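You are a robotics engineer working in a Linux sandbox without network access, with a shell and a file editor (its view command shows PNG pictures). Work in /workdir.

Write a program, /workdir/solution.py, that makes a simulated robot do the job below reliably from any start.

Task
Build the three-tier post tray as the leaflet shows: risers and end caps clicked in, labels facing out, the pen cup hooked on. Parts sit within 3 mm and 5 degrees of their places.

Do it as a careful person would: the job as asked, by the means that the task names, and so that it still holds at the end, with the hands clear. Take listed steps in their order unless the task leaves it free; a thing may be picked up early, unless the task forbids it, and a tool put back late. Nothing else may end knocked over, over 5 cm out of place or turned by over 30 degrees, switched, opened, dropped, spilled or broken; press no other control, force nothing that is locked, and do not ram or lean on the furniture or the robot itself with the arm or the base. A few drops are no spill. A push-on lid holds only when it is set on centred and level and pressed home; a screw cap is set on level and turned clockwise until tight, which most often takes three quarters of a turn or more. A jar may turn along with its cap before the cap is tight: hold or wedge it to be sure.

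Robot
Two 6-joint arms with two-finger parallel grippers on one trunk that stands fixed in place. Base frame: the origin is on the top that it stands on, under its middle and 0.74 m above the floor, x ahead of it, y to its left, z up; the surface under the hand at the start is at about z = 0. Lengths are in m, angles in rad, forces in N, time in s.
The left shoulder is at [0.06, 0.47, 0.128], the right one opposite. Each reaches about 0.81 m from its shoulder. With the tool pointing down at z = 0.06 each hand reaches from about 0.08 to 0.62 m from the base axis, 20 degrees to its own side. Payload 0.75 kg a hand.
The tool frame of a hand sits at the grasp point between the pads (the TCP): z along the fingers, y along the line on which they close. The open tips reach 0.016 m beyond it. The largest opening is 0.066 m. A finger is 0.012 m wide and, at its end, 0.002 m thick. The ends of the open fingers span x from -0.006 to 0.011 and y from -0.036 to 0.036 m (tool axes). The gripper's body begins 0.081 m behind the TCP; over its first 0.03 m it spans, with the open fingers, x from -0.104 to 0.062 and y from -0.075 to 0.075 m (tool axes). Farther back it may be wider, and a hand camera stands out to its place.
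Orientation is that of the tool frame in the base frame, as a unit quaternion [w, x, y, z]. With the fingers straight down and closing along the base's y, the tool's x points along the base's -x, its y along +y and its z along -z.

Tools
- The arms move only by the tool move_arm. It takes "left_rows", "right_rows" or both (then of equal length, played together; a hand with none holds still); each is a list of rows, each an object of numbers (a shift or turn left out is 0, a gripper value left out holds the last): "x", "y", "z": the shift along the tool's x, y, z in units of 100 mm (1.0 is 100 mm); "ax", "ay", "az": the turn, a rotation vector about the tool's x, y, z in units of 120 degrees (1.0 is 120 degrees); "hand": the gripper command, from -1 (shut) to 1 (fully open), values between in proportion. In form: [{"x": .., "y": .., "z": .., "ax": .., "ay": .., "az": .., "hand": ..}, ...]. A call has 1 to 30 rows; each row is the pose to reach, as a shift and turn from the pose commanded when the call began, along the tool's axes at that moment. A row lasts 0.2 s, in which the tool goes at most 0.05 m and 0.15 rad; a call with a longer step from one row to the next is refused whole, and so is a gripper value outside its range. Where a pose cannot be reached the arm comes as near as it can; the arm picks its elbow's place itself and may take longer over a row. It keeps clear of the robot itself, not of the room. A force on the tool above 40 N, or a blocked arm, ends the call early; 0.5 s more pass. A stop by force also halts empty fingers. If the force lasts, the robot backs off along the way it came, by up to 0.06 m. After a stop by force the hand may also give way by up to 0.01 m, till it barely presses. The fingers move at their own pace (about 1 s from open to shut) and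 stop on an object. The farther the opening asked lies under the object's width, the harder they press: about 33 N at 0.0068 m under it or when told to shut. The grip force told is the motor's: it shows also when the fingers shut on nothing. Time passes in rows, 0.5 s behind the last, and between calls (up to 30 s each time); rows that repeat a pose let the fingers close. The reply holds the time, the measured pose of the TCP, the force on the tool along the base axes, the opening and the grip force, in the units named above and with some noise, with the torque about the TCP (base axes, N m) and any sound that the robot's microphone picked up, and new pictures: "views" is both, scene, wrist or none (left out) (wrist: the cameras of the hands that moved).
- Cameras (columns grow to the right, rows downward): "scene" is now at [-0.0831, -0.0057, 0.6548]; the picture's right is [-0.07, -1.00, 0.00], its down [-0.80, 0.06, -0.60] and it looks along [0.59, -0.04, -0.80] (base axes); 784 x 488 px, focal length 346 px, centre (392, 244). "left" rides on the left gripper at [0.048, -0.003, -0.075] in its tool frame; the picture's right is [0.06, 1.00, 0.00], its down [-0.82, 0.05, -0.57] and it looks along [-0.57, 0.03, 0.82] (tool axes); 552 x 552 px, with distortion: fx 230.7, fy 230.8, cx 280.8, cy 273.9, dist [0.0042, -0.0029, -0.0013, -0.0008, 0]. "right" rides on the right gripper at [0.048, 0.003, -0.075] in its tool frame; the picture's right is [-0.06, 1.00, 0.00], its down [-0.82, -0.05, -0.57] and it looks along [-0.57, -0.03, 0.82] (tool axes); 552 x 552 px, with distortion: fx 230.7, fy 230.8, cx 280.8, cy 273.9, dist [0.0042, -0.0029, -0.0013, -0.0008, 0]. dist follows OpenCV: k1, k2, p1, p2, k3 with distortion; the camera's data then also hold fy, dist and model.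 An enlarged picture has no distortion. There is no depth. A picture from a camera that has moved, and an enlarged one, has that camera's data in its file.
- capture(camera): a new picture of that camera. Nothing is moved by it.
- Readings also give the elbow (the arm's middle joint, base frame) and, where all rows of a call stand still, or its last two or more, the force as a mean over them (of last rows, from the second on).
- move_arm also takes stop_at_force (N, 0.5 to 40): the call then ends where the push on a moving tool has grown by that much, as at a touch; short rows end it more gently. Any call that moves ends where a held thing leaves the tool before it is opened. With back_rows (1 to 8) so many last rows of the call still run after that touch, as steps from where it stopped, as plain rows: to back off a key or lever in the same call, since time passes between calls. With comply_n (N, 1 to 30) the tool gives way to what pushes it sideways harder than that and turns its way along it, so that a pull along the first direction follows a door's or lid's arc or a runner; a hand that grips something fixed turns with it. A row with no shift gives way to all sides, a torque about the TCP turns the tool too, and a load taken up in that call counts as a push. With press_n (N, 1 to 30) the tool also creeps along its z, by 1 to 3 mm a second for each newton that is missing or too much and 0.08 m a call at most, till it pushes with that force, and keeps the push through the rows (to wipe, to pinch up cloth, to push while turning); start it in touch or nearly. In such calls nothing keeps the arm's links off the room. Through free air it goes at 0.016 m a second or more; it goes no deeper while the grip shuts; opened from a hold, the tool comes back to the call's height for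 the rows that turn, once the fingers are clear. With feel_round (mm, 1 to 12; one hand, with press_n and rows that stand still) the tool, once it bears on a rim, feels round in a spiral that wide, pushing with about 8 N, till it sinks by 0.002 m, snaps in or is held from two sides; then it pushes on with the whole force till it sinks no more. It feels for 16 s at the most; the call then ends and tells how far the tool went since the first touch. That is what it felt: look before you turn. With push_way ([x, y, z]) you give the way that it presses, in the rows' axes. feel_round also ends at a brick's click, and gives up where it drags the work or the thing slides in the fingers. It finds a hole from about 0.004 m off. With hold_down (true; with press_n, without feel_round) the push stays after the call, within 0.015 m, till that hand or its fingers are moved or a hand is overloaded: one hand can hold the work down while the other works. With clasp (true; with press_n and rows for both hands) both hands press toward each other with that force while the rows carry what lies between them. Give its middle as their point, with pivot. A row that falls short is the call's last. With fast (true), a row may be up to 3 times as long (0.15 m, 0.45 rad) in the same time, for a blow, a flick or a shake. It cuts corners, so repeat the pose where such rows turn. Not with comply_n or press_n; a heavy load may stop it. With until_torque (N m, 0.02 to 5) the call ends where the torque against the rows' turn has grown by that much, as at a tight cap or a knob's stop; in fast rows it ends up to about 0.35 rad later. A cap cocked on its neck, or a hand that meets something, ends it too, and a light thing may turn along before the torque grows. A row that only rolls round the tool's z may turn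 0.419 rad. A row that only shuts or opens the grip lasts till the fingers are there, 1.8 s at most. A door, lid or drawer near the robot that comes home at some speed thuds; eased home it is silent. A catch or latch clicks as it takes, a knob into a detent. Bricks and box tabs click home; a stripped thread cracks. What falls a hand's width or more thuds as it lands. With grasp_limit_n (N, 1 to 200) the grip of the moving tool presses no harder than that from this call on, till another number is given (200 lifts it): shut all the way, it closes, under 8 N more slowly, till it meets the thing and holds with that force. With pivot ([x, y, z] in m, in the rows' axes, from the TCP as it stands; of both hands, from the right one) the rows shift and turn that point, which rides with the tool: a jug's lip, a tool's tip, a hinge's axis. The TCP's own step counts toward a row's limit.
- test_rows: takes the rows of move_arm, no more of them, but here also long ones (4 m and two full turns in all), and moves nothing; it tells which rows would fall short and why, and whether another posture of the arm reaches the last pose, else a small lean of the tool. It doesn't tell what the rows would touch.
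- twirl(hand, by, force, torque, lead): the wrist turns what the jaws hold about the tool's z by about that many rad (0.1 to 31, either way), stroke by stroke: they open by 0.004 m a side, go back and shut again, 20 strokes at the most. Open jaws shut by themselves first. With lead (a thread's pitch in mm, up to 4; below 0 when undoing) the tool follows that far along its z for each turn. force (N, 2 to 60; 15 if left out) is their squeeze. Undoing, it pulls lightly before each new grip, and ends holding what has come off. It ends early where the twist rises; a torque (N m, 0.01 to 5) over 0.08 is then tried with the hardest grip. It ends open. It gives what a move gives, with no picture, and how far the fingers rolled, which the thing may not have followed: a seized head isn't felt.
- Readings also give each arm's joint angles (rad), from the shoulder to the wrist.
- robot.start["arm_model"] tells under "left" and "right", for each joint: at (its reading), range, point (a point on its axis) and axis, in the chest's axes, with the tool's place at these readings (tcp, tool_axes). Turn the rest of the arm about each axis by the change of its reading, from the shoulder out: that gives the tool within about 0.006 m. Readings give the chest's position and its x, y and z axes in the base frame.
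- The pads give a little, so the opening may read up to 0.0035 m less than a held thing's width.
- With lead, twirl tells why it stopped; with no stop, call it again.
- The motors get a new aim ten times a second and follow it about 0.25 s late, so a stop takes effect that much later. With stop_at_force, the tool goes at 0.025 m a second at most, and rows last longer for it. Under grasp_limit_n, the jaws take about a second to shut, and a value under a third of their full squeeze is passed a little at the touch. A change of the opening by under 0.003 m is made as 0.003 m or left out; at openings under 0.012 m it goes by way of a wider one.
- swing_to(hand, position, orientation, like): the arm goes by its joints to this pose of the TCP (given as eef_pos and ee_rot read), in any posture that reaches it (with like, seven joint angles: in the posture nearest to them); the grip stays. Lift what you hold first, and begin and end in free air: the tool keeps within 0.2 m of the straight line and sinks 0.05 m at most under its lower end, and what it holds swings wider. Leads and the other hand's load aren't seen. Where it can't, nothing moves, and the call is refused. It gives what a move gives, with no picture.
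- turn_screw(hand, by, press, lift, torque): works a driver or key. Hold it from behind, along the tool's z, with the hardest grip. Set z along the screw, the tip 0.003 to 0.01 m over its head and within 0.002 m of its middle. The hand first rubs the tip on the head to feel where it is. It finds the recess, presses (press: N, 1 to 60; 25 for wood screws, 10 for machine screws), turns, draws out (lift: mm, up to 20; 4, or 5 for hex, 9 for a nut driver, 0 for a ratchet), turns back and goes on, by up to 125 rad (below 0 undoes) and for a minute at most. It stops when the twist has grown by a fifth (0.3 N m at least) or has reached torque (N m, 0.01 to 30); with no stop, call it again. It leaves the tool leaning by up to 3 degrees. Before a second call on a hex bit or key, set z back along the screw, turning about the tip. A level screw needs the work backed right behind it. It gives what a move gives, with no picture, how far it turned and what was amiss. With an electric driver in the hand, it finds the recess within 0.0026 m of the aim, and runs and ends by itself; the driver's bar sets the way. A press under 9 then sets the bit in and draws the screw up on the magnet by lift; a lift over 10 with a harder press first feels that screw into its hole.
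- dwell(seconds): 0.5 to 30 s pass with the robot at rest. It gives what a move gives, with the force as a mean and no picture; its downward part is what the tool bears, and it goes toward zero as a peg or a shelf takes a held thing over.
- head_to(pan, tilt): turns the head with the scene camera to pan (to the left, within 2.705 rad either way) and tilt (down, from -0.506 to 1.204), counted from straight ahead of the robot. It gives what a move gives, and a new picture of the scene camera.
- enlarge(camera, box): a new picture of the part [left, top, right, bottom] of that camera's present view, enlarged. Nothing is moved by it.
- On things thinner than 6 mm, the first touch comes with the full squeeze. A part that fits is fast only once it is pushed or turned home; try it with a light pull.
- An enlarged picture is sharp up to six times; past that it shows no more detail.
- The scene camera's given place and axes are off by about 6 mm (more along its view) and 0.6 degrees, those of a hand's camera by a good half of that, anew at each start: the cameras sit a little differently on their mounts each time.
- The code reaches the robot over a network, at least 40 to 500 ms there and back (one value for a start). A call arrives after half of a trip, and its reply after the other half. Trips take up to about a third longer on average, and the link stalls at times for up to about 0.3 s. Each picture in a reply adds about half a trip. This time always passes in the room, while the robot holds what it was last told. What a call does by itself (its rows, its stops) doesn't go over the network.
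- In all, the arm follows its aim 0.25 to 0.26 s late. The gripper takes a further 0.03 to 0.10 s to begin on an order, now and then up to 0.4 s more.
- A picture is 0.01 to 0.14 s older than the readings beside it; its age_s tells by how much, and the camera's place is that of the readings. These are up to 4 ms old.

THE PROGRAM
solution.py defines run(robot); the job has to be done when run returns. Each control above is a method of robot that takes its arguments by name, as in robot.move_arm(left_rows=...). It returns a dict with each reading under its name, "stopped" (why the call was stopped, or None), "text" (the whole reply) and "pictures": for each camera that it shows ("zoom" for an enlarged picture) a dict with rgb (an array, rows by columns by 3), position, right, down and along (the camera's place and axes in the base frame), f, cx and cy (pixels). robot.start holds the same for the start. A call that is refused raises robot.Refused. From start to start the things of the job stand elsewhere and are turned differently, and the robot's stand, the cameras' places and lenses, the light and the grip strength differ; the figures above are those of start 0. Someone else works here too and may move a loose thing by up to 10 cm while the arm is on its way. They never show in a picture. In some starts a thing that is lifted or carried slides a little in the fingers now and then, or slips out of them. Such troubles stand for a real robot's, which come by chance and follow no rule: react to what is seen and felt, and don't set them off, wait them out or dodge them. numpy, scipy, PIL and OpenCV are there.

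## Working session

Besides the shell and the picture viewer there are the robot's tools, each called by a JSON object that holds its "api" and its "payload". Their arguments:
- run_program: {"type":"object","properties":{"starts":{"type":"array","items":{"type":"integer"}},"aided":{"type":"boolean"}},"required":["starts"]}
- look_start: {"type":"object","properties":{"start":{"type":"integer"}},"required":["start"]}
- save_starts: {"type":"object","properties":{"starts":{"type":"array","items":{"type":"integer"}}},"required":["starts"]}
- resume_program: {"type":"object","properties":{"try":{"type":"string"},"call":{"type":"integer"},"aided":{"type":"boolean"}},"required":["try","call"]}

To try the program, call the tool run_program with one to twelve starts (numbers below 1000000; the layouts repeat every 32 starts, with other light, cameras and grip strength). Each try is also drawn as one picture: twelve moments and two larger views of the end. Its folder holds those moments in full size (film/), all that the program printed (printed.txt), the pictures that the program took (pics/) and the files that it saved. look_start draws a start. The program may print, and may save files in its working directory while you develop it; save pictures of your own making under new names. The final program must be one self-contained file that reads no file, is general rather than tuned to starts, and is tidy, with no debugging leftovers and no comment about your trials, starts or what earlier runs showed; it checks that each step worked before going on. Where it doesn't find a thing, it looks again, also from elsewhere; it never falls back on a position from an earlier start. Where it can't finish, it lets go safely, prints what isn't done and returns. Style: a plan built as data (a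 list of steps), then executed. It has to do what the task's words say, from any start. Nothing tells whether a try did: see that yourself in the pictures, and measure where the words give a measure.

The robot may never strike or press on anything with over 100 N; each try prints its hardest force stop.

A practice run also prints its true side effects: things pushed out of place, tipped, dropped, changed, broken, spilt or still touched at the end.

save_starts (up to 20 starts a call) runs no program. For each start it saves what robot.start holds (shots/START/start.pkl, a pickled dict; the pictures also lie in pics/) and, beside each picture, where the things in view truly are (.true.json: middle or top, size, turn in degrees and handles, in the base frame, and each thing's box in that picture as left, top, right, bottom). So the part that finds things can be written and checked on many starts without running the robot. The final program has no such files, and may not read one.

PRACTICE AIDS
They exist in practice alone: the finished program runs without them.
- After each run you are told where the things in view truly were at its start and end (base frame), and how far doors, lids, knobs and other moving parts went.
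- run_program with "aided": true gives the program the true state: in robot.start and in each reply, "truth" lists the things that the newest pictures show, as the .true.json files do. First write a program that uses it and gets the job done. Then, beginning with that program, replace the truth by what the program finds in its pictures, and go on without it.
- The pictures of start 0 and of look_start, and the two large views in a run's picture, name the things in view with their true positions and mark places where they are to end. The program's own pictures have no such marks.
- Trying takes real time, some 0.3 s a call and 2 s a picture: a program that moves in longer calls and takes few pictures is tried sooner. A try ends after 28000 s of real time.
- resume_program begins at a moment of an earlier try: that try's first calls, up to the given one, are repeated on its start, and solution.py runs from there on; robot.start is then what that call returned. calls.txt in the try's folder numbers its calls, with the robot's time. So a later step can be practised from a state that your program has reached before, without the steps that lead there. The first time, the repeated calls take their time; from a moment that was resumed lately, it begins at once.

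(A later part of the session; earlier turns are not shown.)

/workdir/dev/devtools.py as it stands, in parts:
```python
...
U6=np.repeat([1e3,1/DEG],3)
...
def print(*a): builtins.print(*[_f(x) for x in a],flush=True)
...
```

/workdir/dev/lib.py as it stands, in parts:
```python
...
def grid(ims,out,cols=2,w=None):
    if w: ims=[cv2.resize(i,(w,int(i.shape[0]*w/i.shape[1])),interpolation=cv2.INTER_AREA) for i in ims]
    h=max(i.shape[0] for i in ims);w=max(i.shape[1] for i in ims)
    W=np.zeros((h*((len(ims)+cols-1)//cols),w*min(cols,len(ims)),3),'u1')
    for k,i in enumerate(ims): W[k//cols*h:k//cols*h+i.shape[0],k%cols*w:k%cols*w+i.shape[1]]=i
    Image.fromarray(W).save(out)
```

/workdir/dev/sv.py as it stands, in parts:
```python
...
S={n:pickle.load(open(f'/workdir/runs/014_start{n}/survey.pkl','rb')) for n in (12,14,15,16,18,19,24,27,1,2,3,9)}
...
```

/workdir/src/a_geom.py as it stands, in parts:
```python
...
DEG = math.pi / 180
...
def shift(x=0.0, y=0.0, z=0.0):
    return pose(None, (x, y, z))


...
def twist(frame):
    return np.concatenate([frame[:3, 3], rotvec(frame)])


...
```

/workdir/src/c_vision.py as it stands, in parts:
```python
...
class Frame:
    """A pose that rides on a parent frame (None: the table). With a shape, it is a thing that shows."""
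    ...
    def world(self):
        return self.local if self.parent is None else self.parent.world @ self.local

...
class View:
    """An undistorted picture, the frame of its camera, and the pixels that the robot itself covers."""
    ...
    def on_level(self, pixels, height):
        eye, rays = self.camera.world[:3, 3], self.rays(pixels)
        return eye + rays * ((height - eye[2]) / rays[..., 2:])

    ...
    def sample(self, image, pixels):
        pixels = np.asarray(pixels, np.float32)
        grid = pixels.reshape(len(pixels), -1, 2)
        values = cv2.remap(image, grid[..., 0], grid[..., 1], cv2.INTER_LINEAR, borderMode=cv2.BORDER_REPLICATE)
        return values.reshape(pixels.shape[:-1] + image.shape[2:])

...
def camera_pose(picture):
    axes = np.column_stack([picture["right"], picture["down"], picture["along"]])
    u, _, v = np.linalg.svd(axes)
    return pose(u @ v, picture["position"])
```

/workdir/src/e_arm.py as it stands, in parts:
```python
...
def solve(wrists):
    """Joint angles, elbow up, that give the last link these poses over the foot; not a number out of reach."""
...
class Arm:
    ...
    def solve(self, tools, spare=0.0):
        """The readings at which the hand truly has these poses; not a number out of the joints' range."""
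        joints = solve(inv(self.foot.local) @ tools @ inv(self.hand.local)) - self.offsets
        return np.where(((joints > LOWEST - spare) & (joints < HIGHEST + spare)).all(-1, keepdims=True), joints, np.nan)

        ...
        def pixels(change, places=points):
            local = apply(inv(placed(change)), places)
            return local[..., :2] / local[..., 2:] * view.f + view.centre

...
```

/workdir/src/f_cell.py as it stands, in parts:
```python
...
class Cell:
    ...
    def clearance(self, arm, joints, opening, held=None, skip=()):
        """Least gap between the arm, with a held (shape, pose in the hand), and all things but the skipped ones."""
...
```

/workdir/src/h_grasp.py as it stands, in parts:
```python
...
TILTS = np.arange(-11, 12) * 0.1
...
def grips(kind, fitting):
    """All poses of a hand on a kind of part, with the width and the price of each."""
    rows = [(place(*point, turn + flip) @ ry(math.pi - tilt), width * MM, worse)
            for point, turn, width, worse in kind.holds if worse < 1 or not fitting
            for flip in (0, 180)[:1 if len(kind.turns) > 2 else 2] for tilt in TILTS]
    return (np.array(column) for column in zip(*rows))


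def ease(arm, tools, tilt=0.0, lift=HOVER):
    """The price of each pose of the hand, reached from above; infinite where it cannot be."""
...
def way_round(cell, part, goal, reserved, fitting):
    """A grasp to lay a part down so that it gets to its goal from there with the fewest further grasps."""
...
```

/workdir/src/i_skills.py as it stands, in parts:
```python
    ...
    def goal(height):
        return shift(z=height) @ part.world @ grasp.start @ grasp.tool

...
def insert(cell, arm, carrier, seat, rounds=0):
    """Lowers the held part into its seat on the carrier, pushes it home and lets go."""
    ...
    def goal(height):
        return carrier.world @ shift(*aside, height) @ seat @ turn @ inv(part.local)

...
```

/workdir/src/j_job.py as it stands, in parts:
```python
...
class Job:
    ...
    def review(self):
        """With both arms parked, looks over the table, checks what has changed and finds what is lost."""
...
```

View /workdir/pics/m0.png

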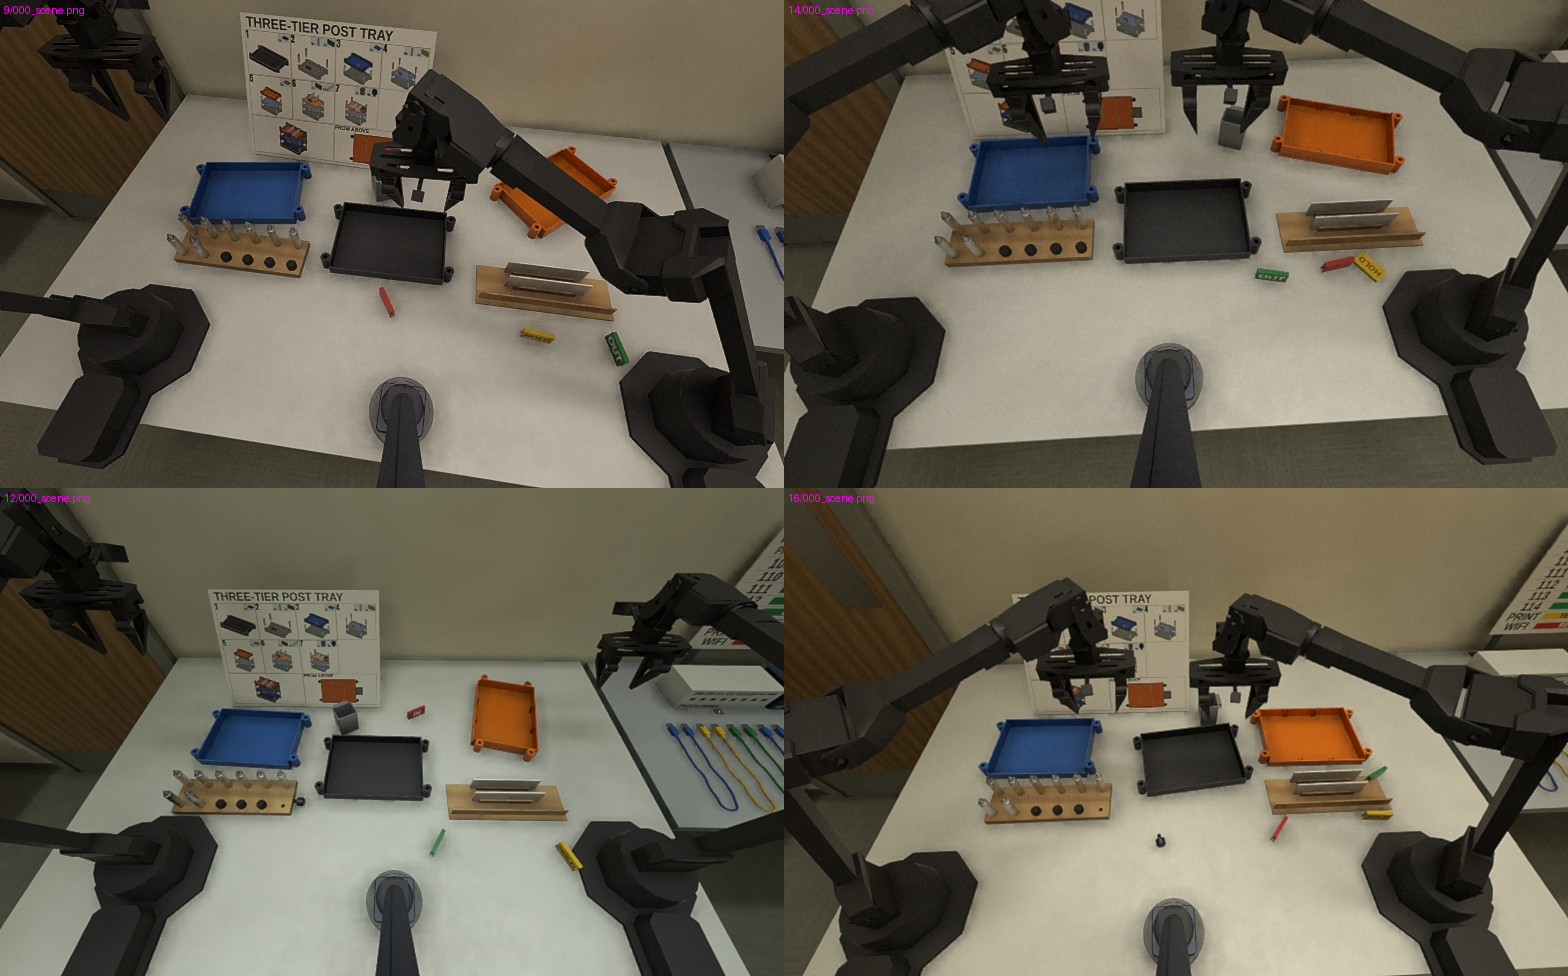

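```bash
cd /workdir && cat > dev/t16.py <<'EOF'
"""why no grasp: t16.py layout part"""
import sys,runpy
P=runpy.run_path('/workdir/dev/plan.py');globals().update({k:v for k,v in P.items() if not k.startswith('__')})
G=P['G']
def nearest(cell,arm,joints,opening):
    base=cell.clearance(arm,joints,opening)
    out=[t.name for t in cell.world.things+cell.fixtures if cell.clearance(arm,joints,opening,None,[t])>base+1e-5]
    return round(float(base*1e3),1),out
def adv(job,step,tr):
    cell=job.cell;job.review();part=job.parts[sys.argv[2]];builtins.print(twist(part.world)*U6,part.middle*1e3)
    tools,widths,worse=grips(part.kind,False)
    for arm in cell.arms:
        T=part.world@np.array(part.kind.turns)@tools[:,None];E=ease(arm,T,part.kind.tilt)
        for i in np.argsort(E.min(1))[:12]:
            k=E[i].argmin()
            if np.isfinite(E[i,k]): builtins.print(arm.side,i//23,'%.1f'%TILTS[i%23],'w',widths[i],'%.1f'%E[i,k],arm.solve(T[i,k]),[nearest(cell,arm,arm.solve(T[i,k]@shift(z=-b)),min(widths[i]+s,.066)) for b,s in((0,.02),(.008,.01),(.013,.01))])
    g=way_round(cell,part,job.goal(part),job.reserved,True);builtins.print(g and (g.cost,twist(g.tool)*U6,twist(g.end)*U6))
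    raise SystemExit
Job.advance=adv
P['go'](int(sys.argv[1]))
EOF
python3 - <<'EOF'
import pickle
s=pickle.load(open('/workdir/shots/9/start.pkl','rb'))
m=s['arm_model']['right']
print([(j.get('range'),j.get('axis')) for j in m['joints']] if 'joints' in m else m)
EOF
python3 dev/t16.py 9 "green label"; python3 dev/t16.py 14 "yellow label"; python3 dev/t16.py 12 "end cap 4"; python3 dev/t16.py 12 "yellow label"
```

```text
{'at': [1.11753, 0.68469, 0.0, 0.59847, 0.00332, 1.88426, 1.10776], 'range': [[-3.05433, 3.05433], [-1.81514, 1.22173], [0.0, 0.0], [0.03491, 3.10669], [-3.05433, 3.05433], [-1.8326, 2.19911], [-3.05433, 3.05433]], 'point': [[0.06, -0.47, -0.048], [0.06, -0.47, 0.0], [0.06, -0.47, 0.0], [0.1633, -0.2579, 0.1947], [0.2473, -0.0855, 0.2515], [0.2892, 0.0007, 0.2798], [0.2877, -0.0016, 0.1751]], 'axis': [[0.0, 0.0, 1.0], [-0.899, 0.4379, 0.0], [0.0, 0.0, 0.0], [-0.899, 0.4379, 0.0], [0.4199, 0.8621, 0.2836], [-0.8995, 0.437, 0.0033], [-0.0143, -0.0219, -0.9997]], 'slides': [False, False, False, False, False, False, False], 'tcp': [0.2865, -0.0037, 0.0801], 'tool_axes': [[-0.9999, -0.0099, 0.0137], [-0.0102, 0.9997, -0.0218], [-0.0135, -0.0219, -0.9997]]}
[ 156. -368.    0.   -0.   -0. -167.] [ 156. -368.   14.]
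right 1 -0.4 w 0.008 1.0 [ 0.61 -0.15  2.58  0.16  1.08  0.28] [(-11.5, ['robot']), (-11.2, ['robot']), (-6.8, ['robot'])]
right 2 0.5 w 0.054 1.0 [ 1.21 -0.09  2.6  -0.31  1.07  2.76] [(-12.0, ['robot']), (-11.2, ['robot']), (-12.4, ['robot'])]
right 1 -0.3 w 0.008 1.1 [ 0.64 -0.23  2.63  0.14  1.02  0.33] [(-12.5, ['robot']), (-10.6, ['robot']), (-7.9, ['robot'])]
right 1 -0.5 w 0.008 1.2 [ 0.58 -0.07  2.54  0.18  1.15  0.24] [(-11.6, ['robot']), (-10.9, ['robot']), (-6.5, ['robot'])]
right 2 0.4 w 0.054 1.3 [ 1.15 -0.17  2.64 -0.28  1.01  2.69] [(-11.1, ['robot']), (-11.8, ['robot']), (-11.9, ['robot'])]
right 3 -0.5 w 0.054 1.4 [ 1.21 -0.09  2.6  -0.31  1.07 -0.38] [(-12.5, ['robot']), (-11.8, ['robot']), (-11.6, ['robot'])]
right 1 -0.6 w 0.008 1.5 [0.55 0.01 2.49 0.19 1.22 0.2 ] [(-12.4, ['robot']), (-11.5, ['divider 2']), (-10.0, ['divider 2'])]
right 3 -0.4 w 0.054 1.6 [ 1.15 -0.17  2.64 -0.28  1.01 -0.45] [(-11.6, ['robot']), (-11.6, ['robot']), (-12.2, ['robot'])]
right 3 -0.6 w 0.054 1.6 [ 1.25 -0.01  2.56 -0.33  1.14 -0.32] [(-11.5, ['robot']), (-12.0, ['robot']), (-11.7, ['robot'])]
right 1 -0.7 w 0.008 1.9 [0.53 0.09 2.45 0.2  1.28 0.18] [(-16.6, ['divider 2']), (-14.9, ['divider 2']), (-18.0, ['divider 2'])]
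right 3 -0.7 w 0.054 2.0 [ 1.28  0.07  2.52 -0.35  1.2  -0.28] [(-12.2, ['robot']), (-12.2, ['robot']), (-12.0, ['robot'])]
right 1 -0.8 w 0.008 2.4 [0.52 0.17 2.4  0.21 1.35 0.16] [(-14.7, ['divider 2']), (-16.0, ['divider 2']), (-19.4, ['divider 2'])]
None
[ 184.23 -377.33    4.    -86.76  -28.19   28.19] [ 176. -366.    4.]
right 3 -0.9 w 0.054 1.3 [ 1.36  0.03  2.63 -0.56  1.05  2.73] [(-12.2, []), (-12.1, ['robot']), (-11.4, ['robot'])]
right 3 -1.0 w 0.054 1.8 [ 1.3  -0.04  2.65 -0.53  0.98  2.65] [(-12.7, []), (-12.2, ['robot']), (-12.3, ['robot'])]
right 3 -0.8 w 0.054 2.1 [ 1.41  0.11  2.59 -0.58  1.11  2.8 ] [(-12.2, ['robot']), (-12.3, ['robot']), (-11.9, ['robot'])]
right 2 0.9 w 0.054 2.3 [ 1.36  0.03  2.63 -0.56  1.05 -0.41] [(-12.2, ['robot']), (-11.7, ['robot']), (-12.1, ['robot'])]
right 2 1.0 w 0.054 2.6 [ 1.3  -0.04  2.65 -0.53  0.98 -0.5 ] [(-12.1, ['robot']), (-12.2, ['robot']), (-12.4, ['robot'])]
right 3 -1.1 w 0.054 7.1 [ 1.23 -0.12  2.68 -0.49  0.92  2.54] [(-13.1, []), (-11.9, ['robot']), (-11.7, ['robot'])]
right 2 1.1 w 0.054 7.7 [ 1.23 -0.12  2.68 -0.49  0.92 -0.6 ] [(-12.1, []), (-11.6, ['robot']), (-12.2, ['robot'])]
None
[ 187.    216.25   10.     -0.   -127.28  127.28] [187. 214.  10.]
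left 1 -1.1 w 0.0078 0.4 [-1.1   0.36  1.97  0.    1.35 -2.6 ] [(-10.6, []), (-2.4, []), (-0.1, ['end cap 4'])]
left 0 -1.1 w 0.02 0.4 [-1.11  0.39  1.92 -0.01  1.37 -2.62] [(-12.2, []), (-6.5, ['black tray']), (-4.2, ['black tray'])]
left 1 -1.0 w 0.0078 0.4 [-1.12  0.41  1.92  0.04  1.43 -2.63] [(-10.2, []), (-2.9, ['black tray']), (-0.3, ['end cap 4'])]
left 0 -1.0 w 0.02 0.4 [-1.14  0.44  1.86  0.03  1.46 -2.64] [(-11.8, []), (-7.9, ['black tray']), (-6.2, ['black tray'])]
left 1 -0.9 w 0.0078 0.5 [-1.15  0.47  1.86  0.07  1.52 -2.66] [(-9.7, []), (-7.3, ['black tray']), (-4.2, ['black tray'])]
left 0 -0.9 w 0.02 0.5 [-1.16  0.5   1.81  0.06  1.55 -2.66] [(-11.3, []), (-5.6, ['black tray']), (-6.8, ['black tray'])]
left 1 -0.8 w 0.0078 0.6 [-1.17  0.53  1.81  0.1   1.6  -2.67] [(-13.0, ['black tray']), (-11.8, ['black tray']), (-9.0, ['black tray'])]
left 0 -0.8 w 0.02 0.6 [-1.18  0.56  1.75  0.09  1.63 -2.68] [(-13.2, ['black tray']), (-11.9, ['black tray']), (-9.1, ['black tray'])]
left 1 -0.7 w 0.0078 0.7 [-1.19  0.59  1.76  0.13  1.68 -2.68] [(-16.2, ['black tray']), (-13.2, ['black tray']), (-13.2, ['black tray'])]
left 0 -0.7 w 0.02 0.7 [-1.2   0.62  1.7   0.12  1.72 -2.69] [(-16.2, ['black tray']), (-13.4, ['black tray']), (-13.5, ['black tray'])]
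left 1 1.1 w 0.0078 1.3 [-1.1   0.36  1.97  0.    1.35  0.54] [(-9.6, []), (-2.2, ['rack']), (0.0, ['rack'])]
left 0 1.1 w 0.02 1.3 [-1.11  0.39  1.92 -0.01  1.37  0.52] [(-11.2, []), (-7.2, ['black tray']), (-5.3, ['black tray'])]
right 0 -0.9 w 0.02 0.8 [ 1.42  0.94  0.95 -0.2   0.55 -0.11] [(-11.3, []), (-4.0, []), (-0.2, [])]
right 0 -0.8 w 0.02 0.9 [ 1.28  0.98  0.93  0.7   0.63 -0.63] [(-13.2, ['black tray']), (-11.9, ['black tray']), (-9.1, ['black tray'])]
right 0 -1.0 w 0.02 0.9 [ 1.43  1.01  0.78 -0.2   0.75 -0.12] [(-11.8, []), (-4.0, []), (0.0, [])]
right 1 -0.9 w 0.0078 1.0 [ 1.42  1.01  0.81 -0.19  0.62 -0.13] [(-9.7, []), (-2.4, []), (-0.5, ['end cap 4'])]
right 1 -0.8 w 0.0078 1.0 [ 1.35  0.99  0.89  0.31  0.53 -0.43] [(-8.0, ['black tray']), (-5.0, ['black tray']), (-2.3, ['black tray'])]
right 0 -0.7 w 0.02 1.1 [ 1.28  0.94  1.05  0.92  0.5  -0.86] [(-16.2, ['black tray']), (-13.4, ['black tray']), (-13.5, ['black tray'])]
right 1 -0.7 w 0.0078 1.2 [ 1.28  1.    0.94  0.84  0.53 -0.76] [(-16.2, ['black tray']), (-13.2, ['black tray']), (-13.2, ['black tray'])]
right 1 -1.0 w 0.0078 2.2 [ 1.43  1.1   0.59 -0.19  0.85 -0.14] [(-10.2, []), (-2.4, []), (-0.3, ['end cap 4'])]
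right 0 0.9 w 0.02 3.4 [1.28 1.04 0.76 0.55 0.8  2.67] [(-17.0, ['black tray']), (-16.0, ['black tray']), (-12.2, ['black tray'])]
right 0 -1.1 w 0.02 4.5 [ 1.43  1.12  0.53 -0.2   0.99 -0.13] [(-12.2, []), (-4.0, []), (0.3, [])]
right 1 0.9 w 0.0078 5.7 [1.29 1.13 0.57 0.5  0.88 2.74] [(-16.7, ['black tray']), (-16.0, ['black tray']), (-12.2, ['black tray'])]
right 0 1.0 w 0.02 25.2 [1.28 1.15 0.5  0.44 1.02 2.79] [(-10.7, []), (-6.5, ['black tray']), (-6.9, ['black tray'])]
(np.float64(7.289482298388817), array([  12.2 ,    0.  ,   13.83,   -0.  , -122.7 ,   -0.  ]), array([100.58, 197.17,  10.  ,  89.44, -11.77, -11.77]))
[  87. -350.    0.   -0.   -0. -157.] [  87. -350.   14.]
right 3 -0.5 w 0.054 1.4 [ 1.62 -0.09  2.6  -0.19  1.11 -0.23] [(-9.5, ['robot']), (-6.2, ['robot']), (-4.0, ['robot'])]
right 3 -0.6 w 0.054 1.6 [ 1.65 -0.01  2.56 -0.2   1.17 -0.19] [(-9.6, ['robot']), (-6.7, ['robot']), (-4.1, ['robot'])]
right 1 -0.6 w 0.008 1.8 [ 0.9  -0.07  2.6   0.3   1.17  0.3 ] [(-16.7, ['divider 1']), (-14.6, ['divider 1']), (-10.4, ['divider 1'])]
right 0 0.5 w 0.008 1.8 [ 0.94 -0.16  2.64  0.28  1.11 -2.78] [(-14.9, ['robot']), (-11.4, ['robot']), (-9.1, ['robot'])]
right 1 -0.5 w 0.008 1.9 [ 0.94 -0.16  2.64  0.28  1.11  0.36] [(-14.9, ['robot']), (-11.4, ['robot']), (-9.1, ['robot'])]
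right 3 -0.4 w 0.054 1.9 [ 1.59 -0.18  2.65 -0.17  1.05 -0.27] [(-9.3, ['robot']), (-6.0, ['robot']), (-4.1, ['robot'])]
right 3 -0.7 w 0.054 2.0 [ 1.67  0.08  2.51 -0.21  1.23 -0.17] [(-9.9, ['robot']), (-7.0, ['robot']), (-4.0, ['robot'])]
right 1 -0.7 w 0.008 2.0 [0.86 0.01 2.56 0.31 1.23 0.26] [(-18.4, ['divider 1']), (-16.9, ['divider 1']), (-19.1, ['divider 1'])]
right 1 -0.8 w 0.008 2.5 [0.84 0.1  2.53 0.32 1.28 0.22] [(-18.9, ['divider 1']), (-17.9, ['divider 1']), (-18.3, ['divider 1'])]
right 0 0.4 w 0.008 7.4 [ 0.99 -0.24  2.68  0.25  1.06 -2.71] [(-23.3, ['robot']), (-20.4, ['robot']), (-18.6, ['robot'])]
right 1 -0.4 w 0.008 7.7 [ 0.99 -0.24  2.68  0.25  1.06  0.43] [(-23.3, ['robot']), (-20.4, ['robot']), (-18.6, ['robot'])]
right 0 0.6 w 0.008 24.7 [ 0.9  -0.07  2.6   0.3   1.17 -2.84] [(-6.6, ['robot']), (-2.2, ['robot']), (0.6, ['robot'])]
(np.float64(12.800118041935782), array([ -8.19,   0.  ,  32.97,   0.  , 145.62,   0.  ]), array([ 100., -210.,    0.,    0.,    0.,  -30.]))
```

```bash
cd /workdir && ls runs | tail -30 | tr '\n' ' '; ls runs/014_start9/ runs/014_start9/pics | head -60 | tr '\n' ' '; cat dev/sv.py; cat dev/t11.py
```

```text
002_start4 004_start4 005_start36 005_start4 006_start4 007_start4 008_start4 009_start4 010_start4 011_start13 011_start4 011_start7 012_start4 013_start4 014_start1 014_start12 014_start14 014_start15 014_start16 014_start18 014_start19 014_start2 014_start24 014_start27 014_start3 014_start9 runs/014_start9/: calls.txt film film.png log.pkl pics printed.txt solution.py survey.pkl  runs/014_start9/pics: 000_left.json 000_left.png 000_right.json 000_right.png 000_scene.json 000_scene.png 006_scene.json 006_scene.png 007_scene.json 007_scene.png 008_zoom.json 008_zoom.png 009_zoom.json 009_zoom.png 010_zoom.json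 010_zoom.png 011_zoom.json 011_zoom.png 012_zoom.json 012_zoom.png 013_zoom.json 013_zoom.png 014_zoom.json 014_zoom.png 016_zoom.json 016_zoom.png 017_zoom.json 017_zoom.png 018_zoom.json 018_zoom.png 019_zoom.json 019_zoom.png 020_zoom.json 020_zoom.png 021_left.json 021_left.png 022_right.json 022_right.png import pickle,sys,numpy as np,cv2
sys.path.insert(0,'/workdir/dev')
from lib import grid
S={n:pickle.load(open(f'/workdir/runs/014_start{n}/survey.pkl','rb')) for n in (12,14,15,16,18,19,24,27,1,2,3,9)}
def truth(n):
    T=S[n]['reply']['truth'];return T['things'] if isinstance(T,dict) else T
if __name__=='__main__':
    ims=[]
    for n,k in ((12,2),(16,3),(18,2),(27,2),(14,9),(15,10),(19,9),(24,10),(18,10)):
        ims.append(S[n]['zooms'][k][1]['rgb'])
    grid(ims,'/workdir/pics/m0.png',3,520)
    grid([S[n]['zooms'][4][1]['rgb'] for n in (12,14,1,9)]+[S[n]['reply']['pictures']['scene']['rgb'] for n in (1,9)],'/workdir/pics/m1.png',2,784)
"""finder on the stored surveys"""
import sys,runpy,time
sys.path.insert(0,'/workdir/dev')
from sv import *
M=runpy.run_path('/workdir/dev/fake.py');globals().update({k:v for k,v in M.items() if not k.startswith('__')})
G=M['search'].__globals__
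from lib import overlay as _o
np.set_printoptions(precision=1,suppress=True,linewidth=200)
class Replay(Fake):
    def __init__(s,n): super().__init__(n);s.start=S[n]['start'];s.S=S[n]
    def capture(s,camera):
        r=s.rep();r['pictures']={camera:s.S['reply']['pictures']['scene'] if camera=='scene' else s.S['hands'][camera]};return r
    def enlarge(s,camera,box):
        def iou(b):
            w=min(b[2],box[2])-max(b[0],box[0]);h=min(b[3],box[3])-max(b[1],box[1]);i=max(w,0)*max(h,0)
            return i/((b[2]-b[0])*(b[3]-b[1])+(box[2]-box[0])*(box[3]-box[1])-i)
        b,z=max(s.S['zooms'],key=lambda x:iou(x[0]))
        def inside(b): return b[0]<=box[0]+25 and b[2]>=box[2]-25 and b[1]<=box[1]+15 and b[3]>=box[3]-15
        ins=[x for x in s.S['zooms'] if inside(x[0])]
        if ins: b,z=min(ins,key=lambda x:x[0][2]-x[0][0])
        elif iou(b)<.25:
            p=dict(s.S['reply']['pictures']['scene']);k=784/(box[2]-box[0])
            p.update(rgb=cv2.resize(p['rgb'][box[1]:box[3],box[0]:box[2]],(784,488),interpolation=cv2.INTER_CUBIC),f=p['f']*k,cx=(p['cx']-box[0])*k,cy=(p['cy']-box[1])*k);z=p
        return dict(text='',pictures={'zoom':z})
V='-v' in sys.argv
if not V: G['print']=lambda *a:None
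NAMES={'black bottom tray':'black tray','blue middle tray':'blue tray','orange top tray':'orange tray','grey pen cup':'pen cup'}
for n in [int(a) for a in sys.argv[1:] if a!='-v'] or S:
    c=Cell(Replay(n))
    for a in c.arms: c.travel(a,PARKED,WIDEST)
    v=c.capture();t0=time.time()
    for p in c.parts.values():
        if p.lost:
            if not search(c,p,v): print(n,p.name,'NOT FOUND')
    c.fit([v],[])
    out=[]
    for t in truth(n):
        p=c.parts.get(NAMES.get(t['name'],t['name']))
        if p and not p.lost:
            out.append('%s %s %d%s%s'%(p.name[:3],(p.middle-t['centre'])*1e3,wrap(heading(p.world)-t['yaw']*DEG)/DEG,' lean %d/%d'%(lean(p.world)/DEG,t['tilt']) if max(t['tilt'],lean(p.world)/DEG)>4 else '','' if p.read else ' unread'))
    print(n,'%.0fs'%(time.time()-t0),'; '.join(out),[(k,c.parts[k].world[:2,3]*1e3,round(heading(c.parts[k].world)/DEG)) for k in('leaflet','rack','stand')])
```

```bash
cd /workdir && cat > dev/t17.py <<'EOF'
"""top-down rectified pictures of the arms' bases"""
import sys,runpy
sys.argv=sys.argv[:1]
sys.path.insert(0,'/workdir/dev')
from sv import *
M=runpy.run_path('/workdir/dev/fake.py');globals().update({k:v for k,v in M.items() if not k.startswith('__')})
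ims=[]
for n in (9,14,12):
    p=S[n]['reply']['pictures']['scene'];v=View(p,Frame('c',camera_pose(p)))
    for side in(-1,1):
        xs=np.arange(.25,-.15,-.0008);ys=side*.47+np.arange(.2,-.2,-.0008)
        P=np.stack([*np.meshgrid(xs,ys,indexing='ij'),np.zeros((len(xs),len(ys)))+.01],-1)
        im=v.sample(v.rgb,v.pixels(P)[0]);im=(255*(im/255.)**.5).astype('u1')
        def px(q):
            q=v.on_level(v.pixels(np.array(q))[0],.01);return (int((ys[0]-q[1])/.0008),int((xs[0]-q[0])/.0008))
        for r,z,c in((.1,0.01,(255,0,0)),(.12,0.01,(255,0,0)),(.06,.02,(0,255,0)),(.06,.08,(0,255,255)),(.05,.128,(255,255,0))):
            for a in np.arange(0,360,6)*DEG: cv2.circle(im,px((.06+r*math.cos(a),side*.47+r*math.sin(a),z)),1,c,-1)
        ims.append(im)
grid([ims[k] for k in(0,2,4,1,3,5)],'/workdir/pics/m0.png',3,500)
EOF
python3 dev/t17.py
```

```text
(no output)
```

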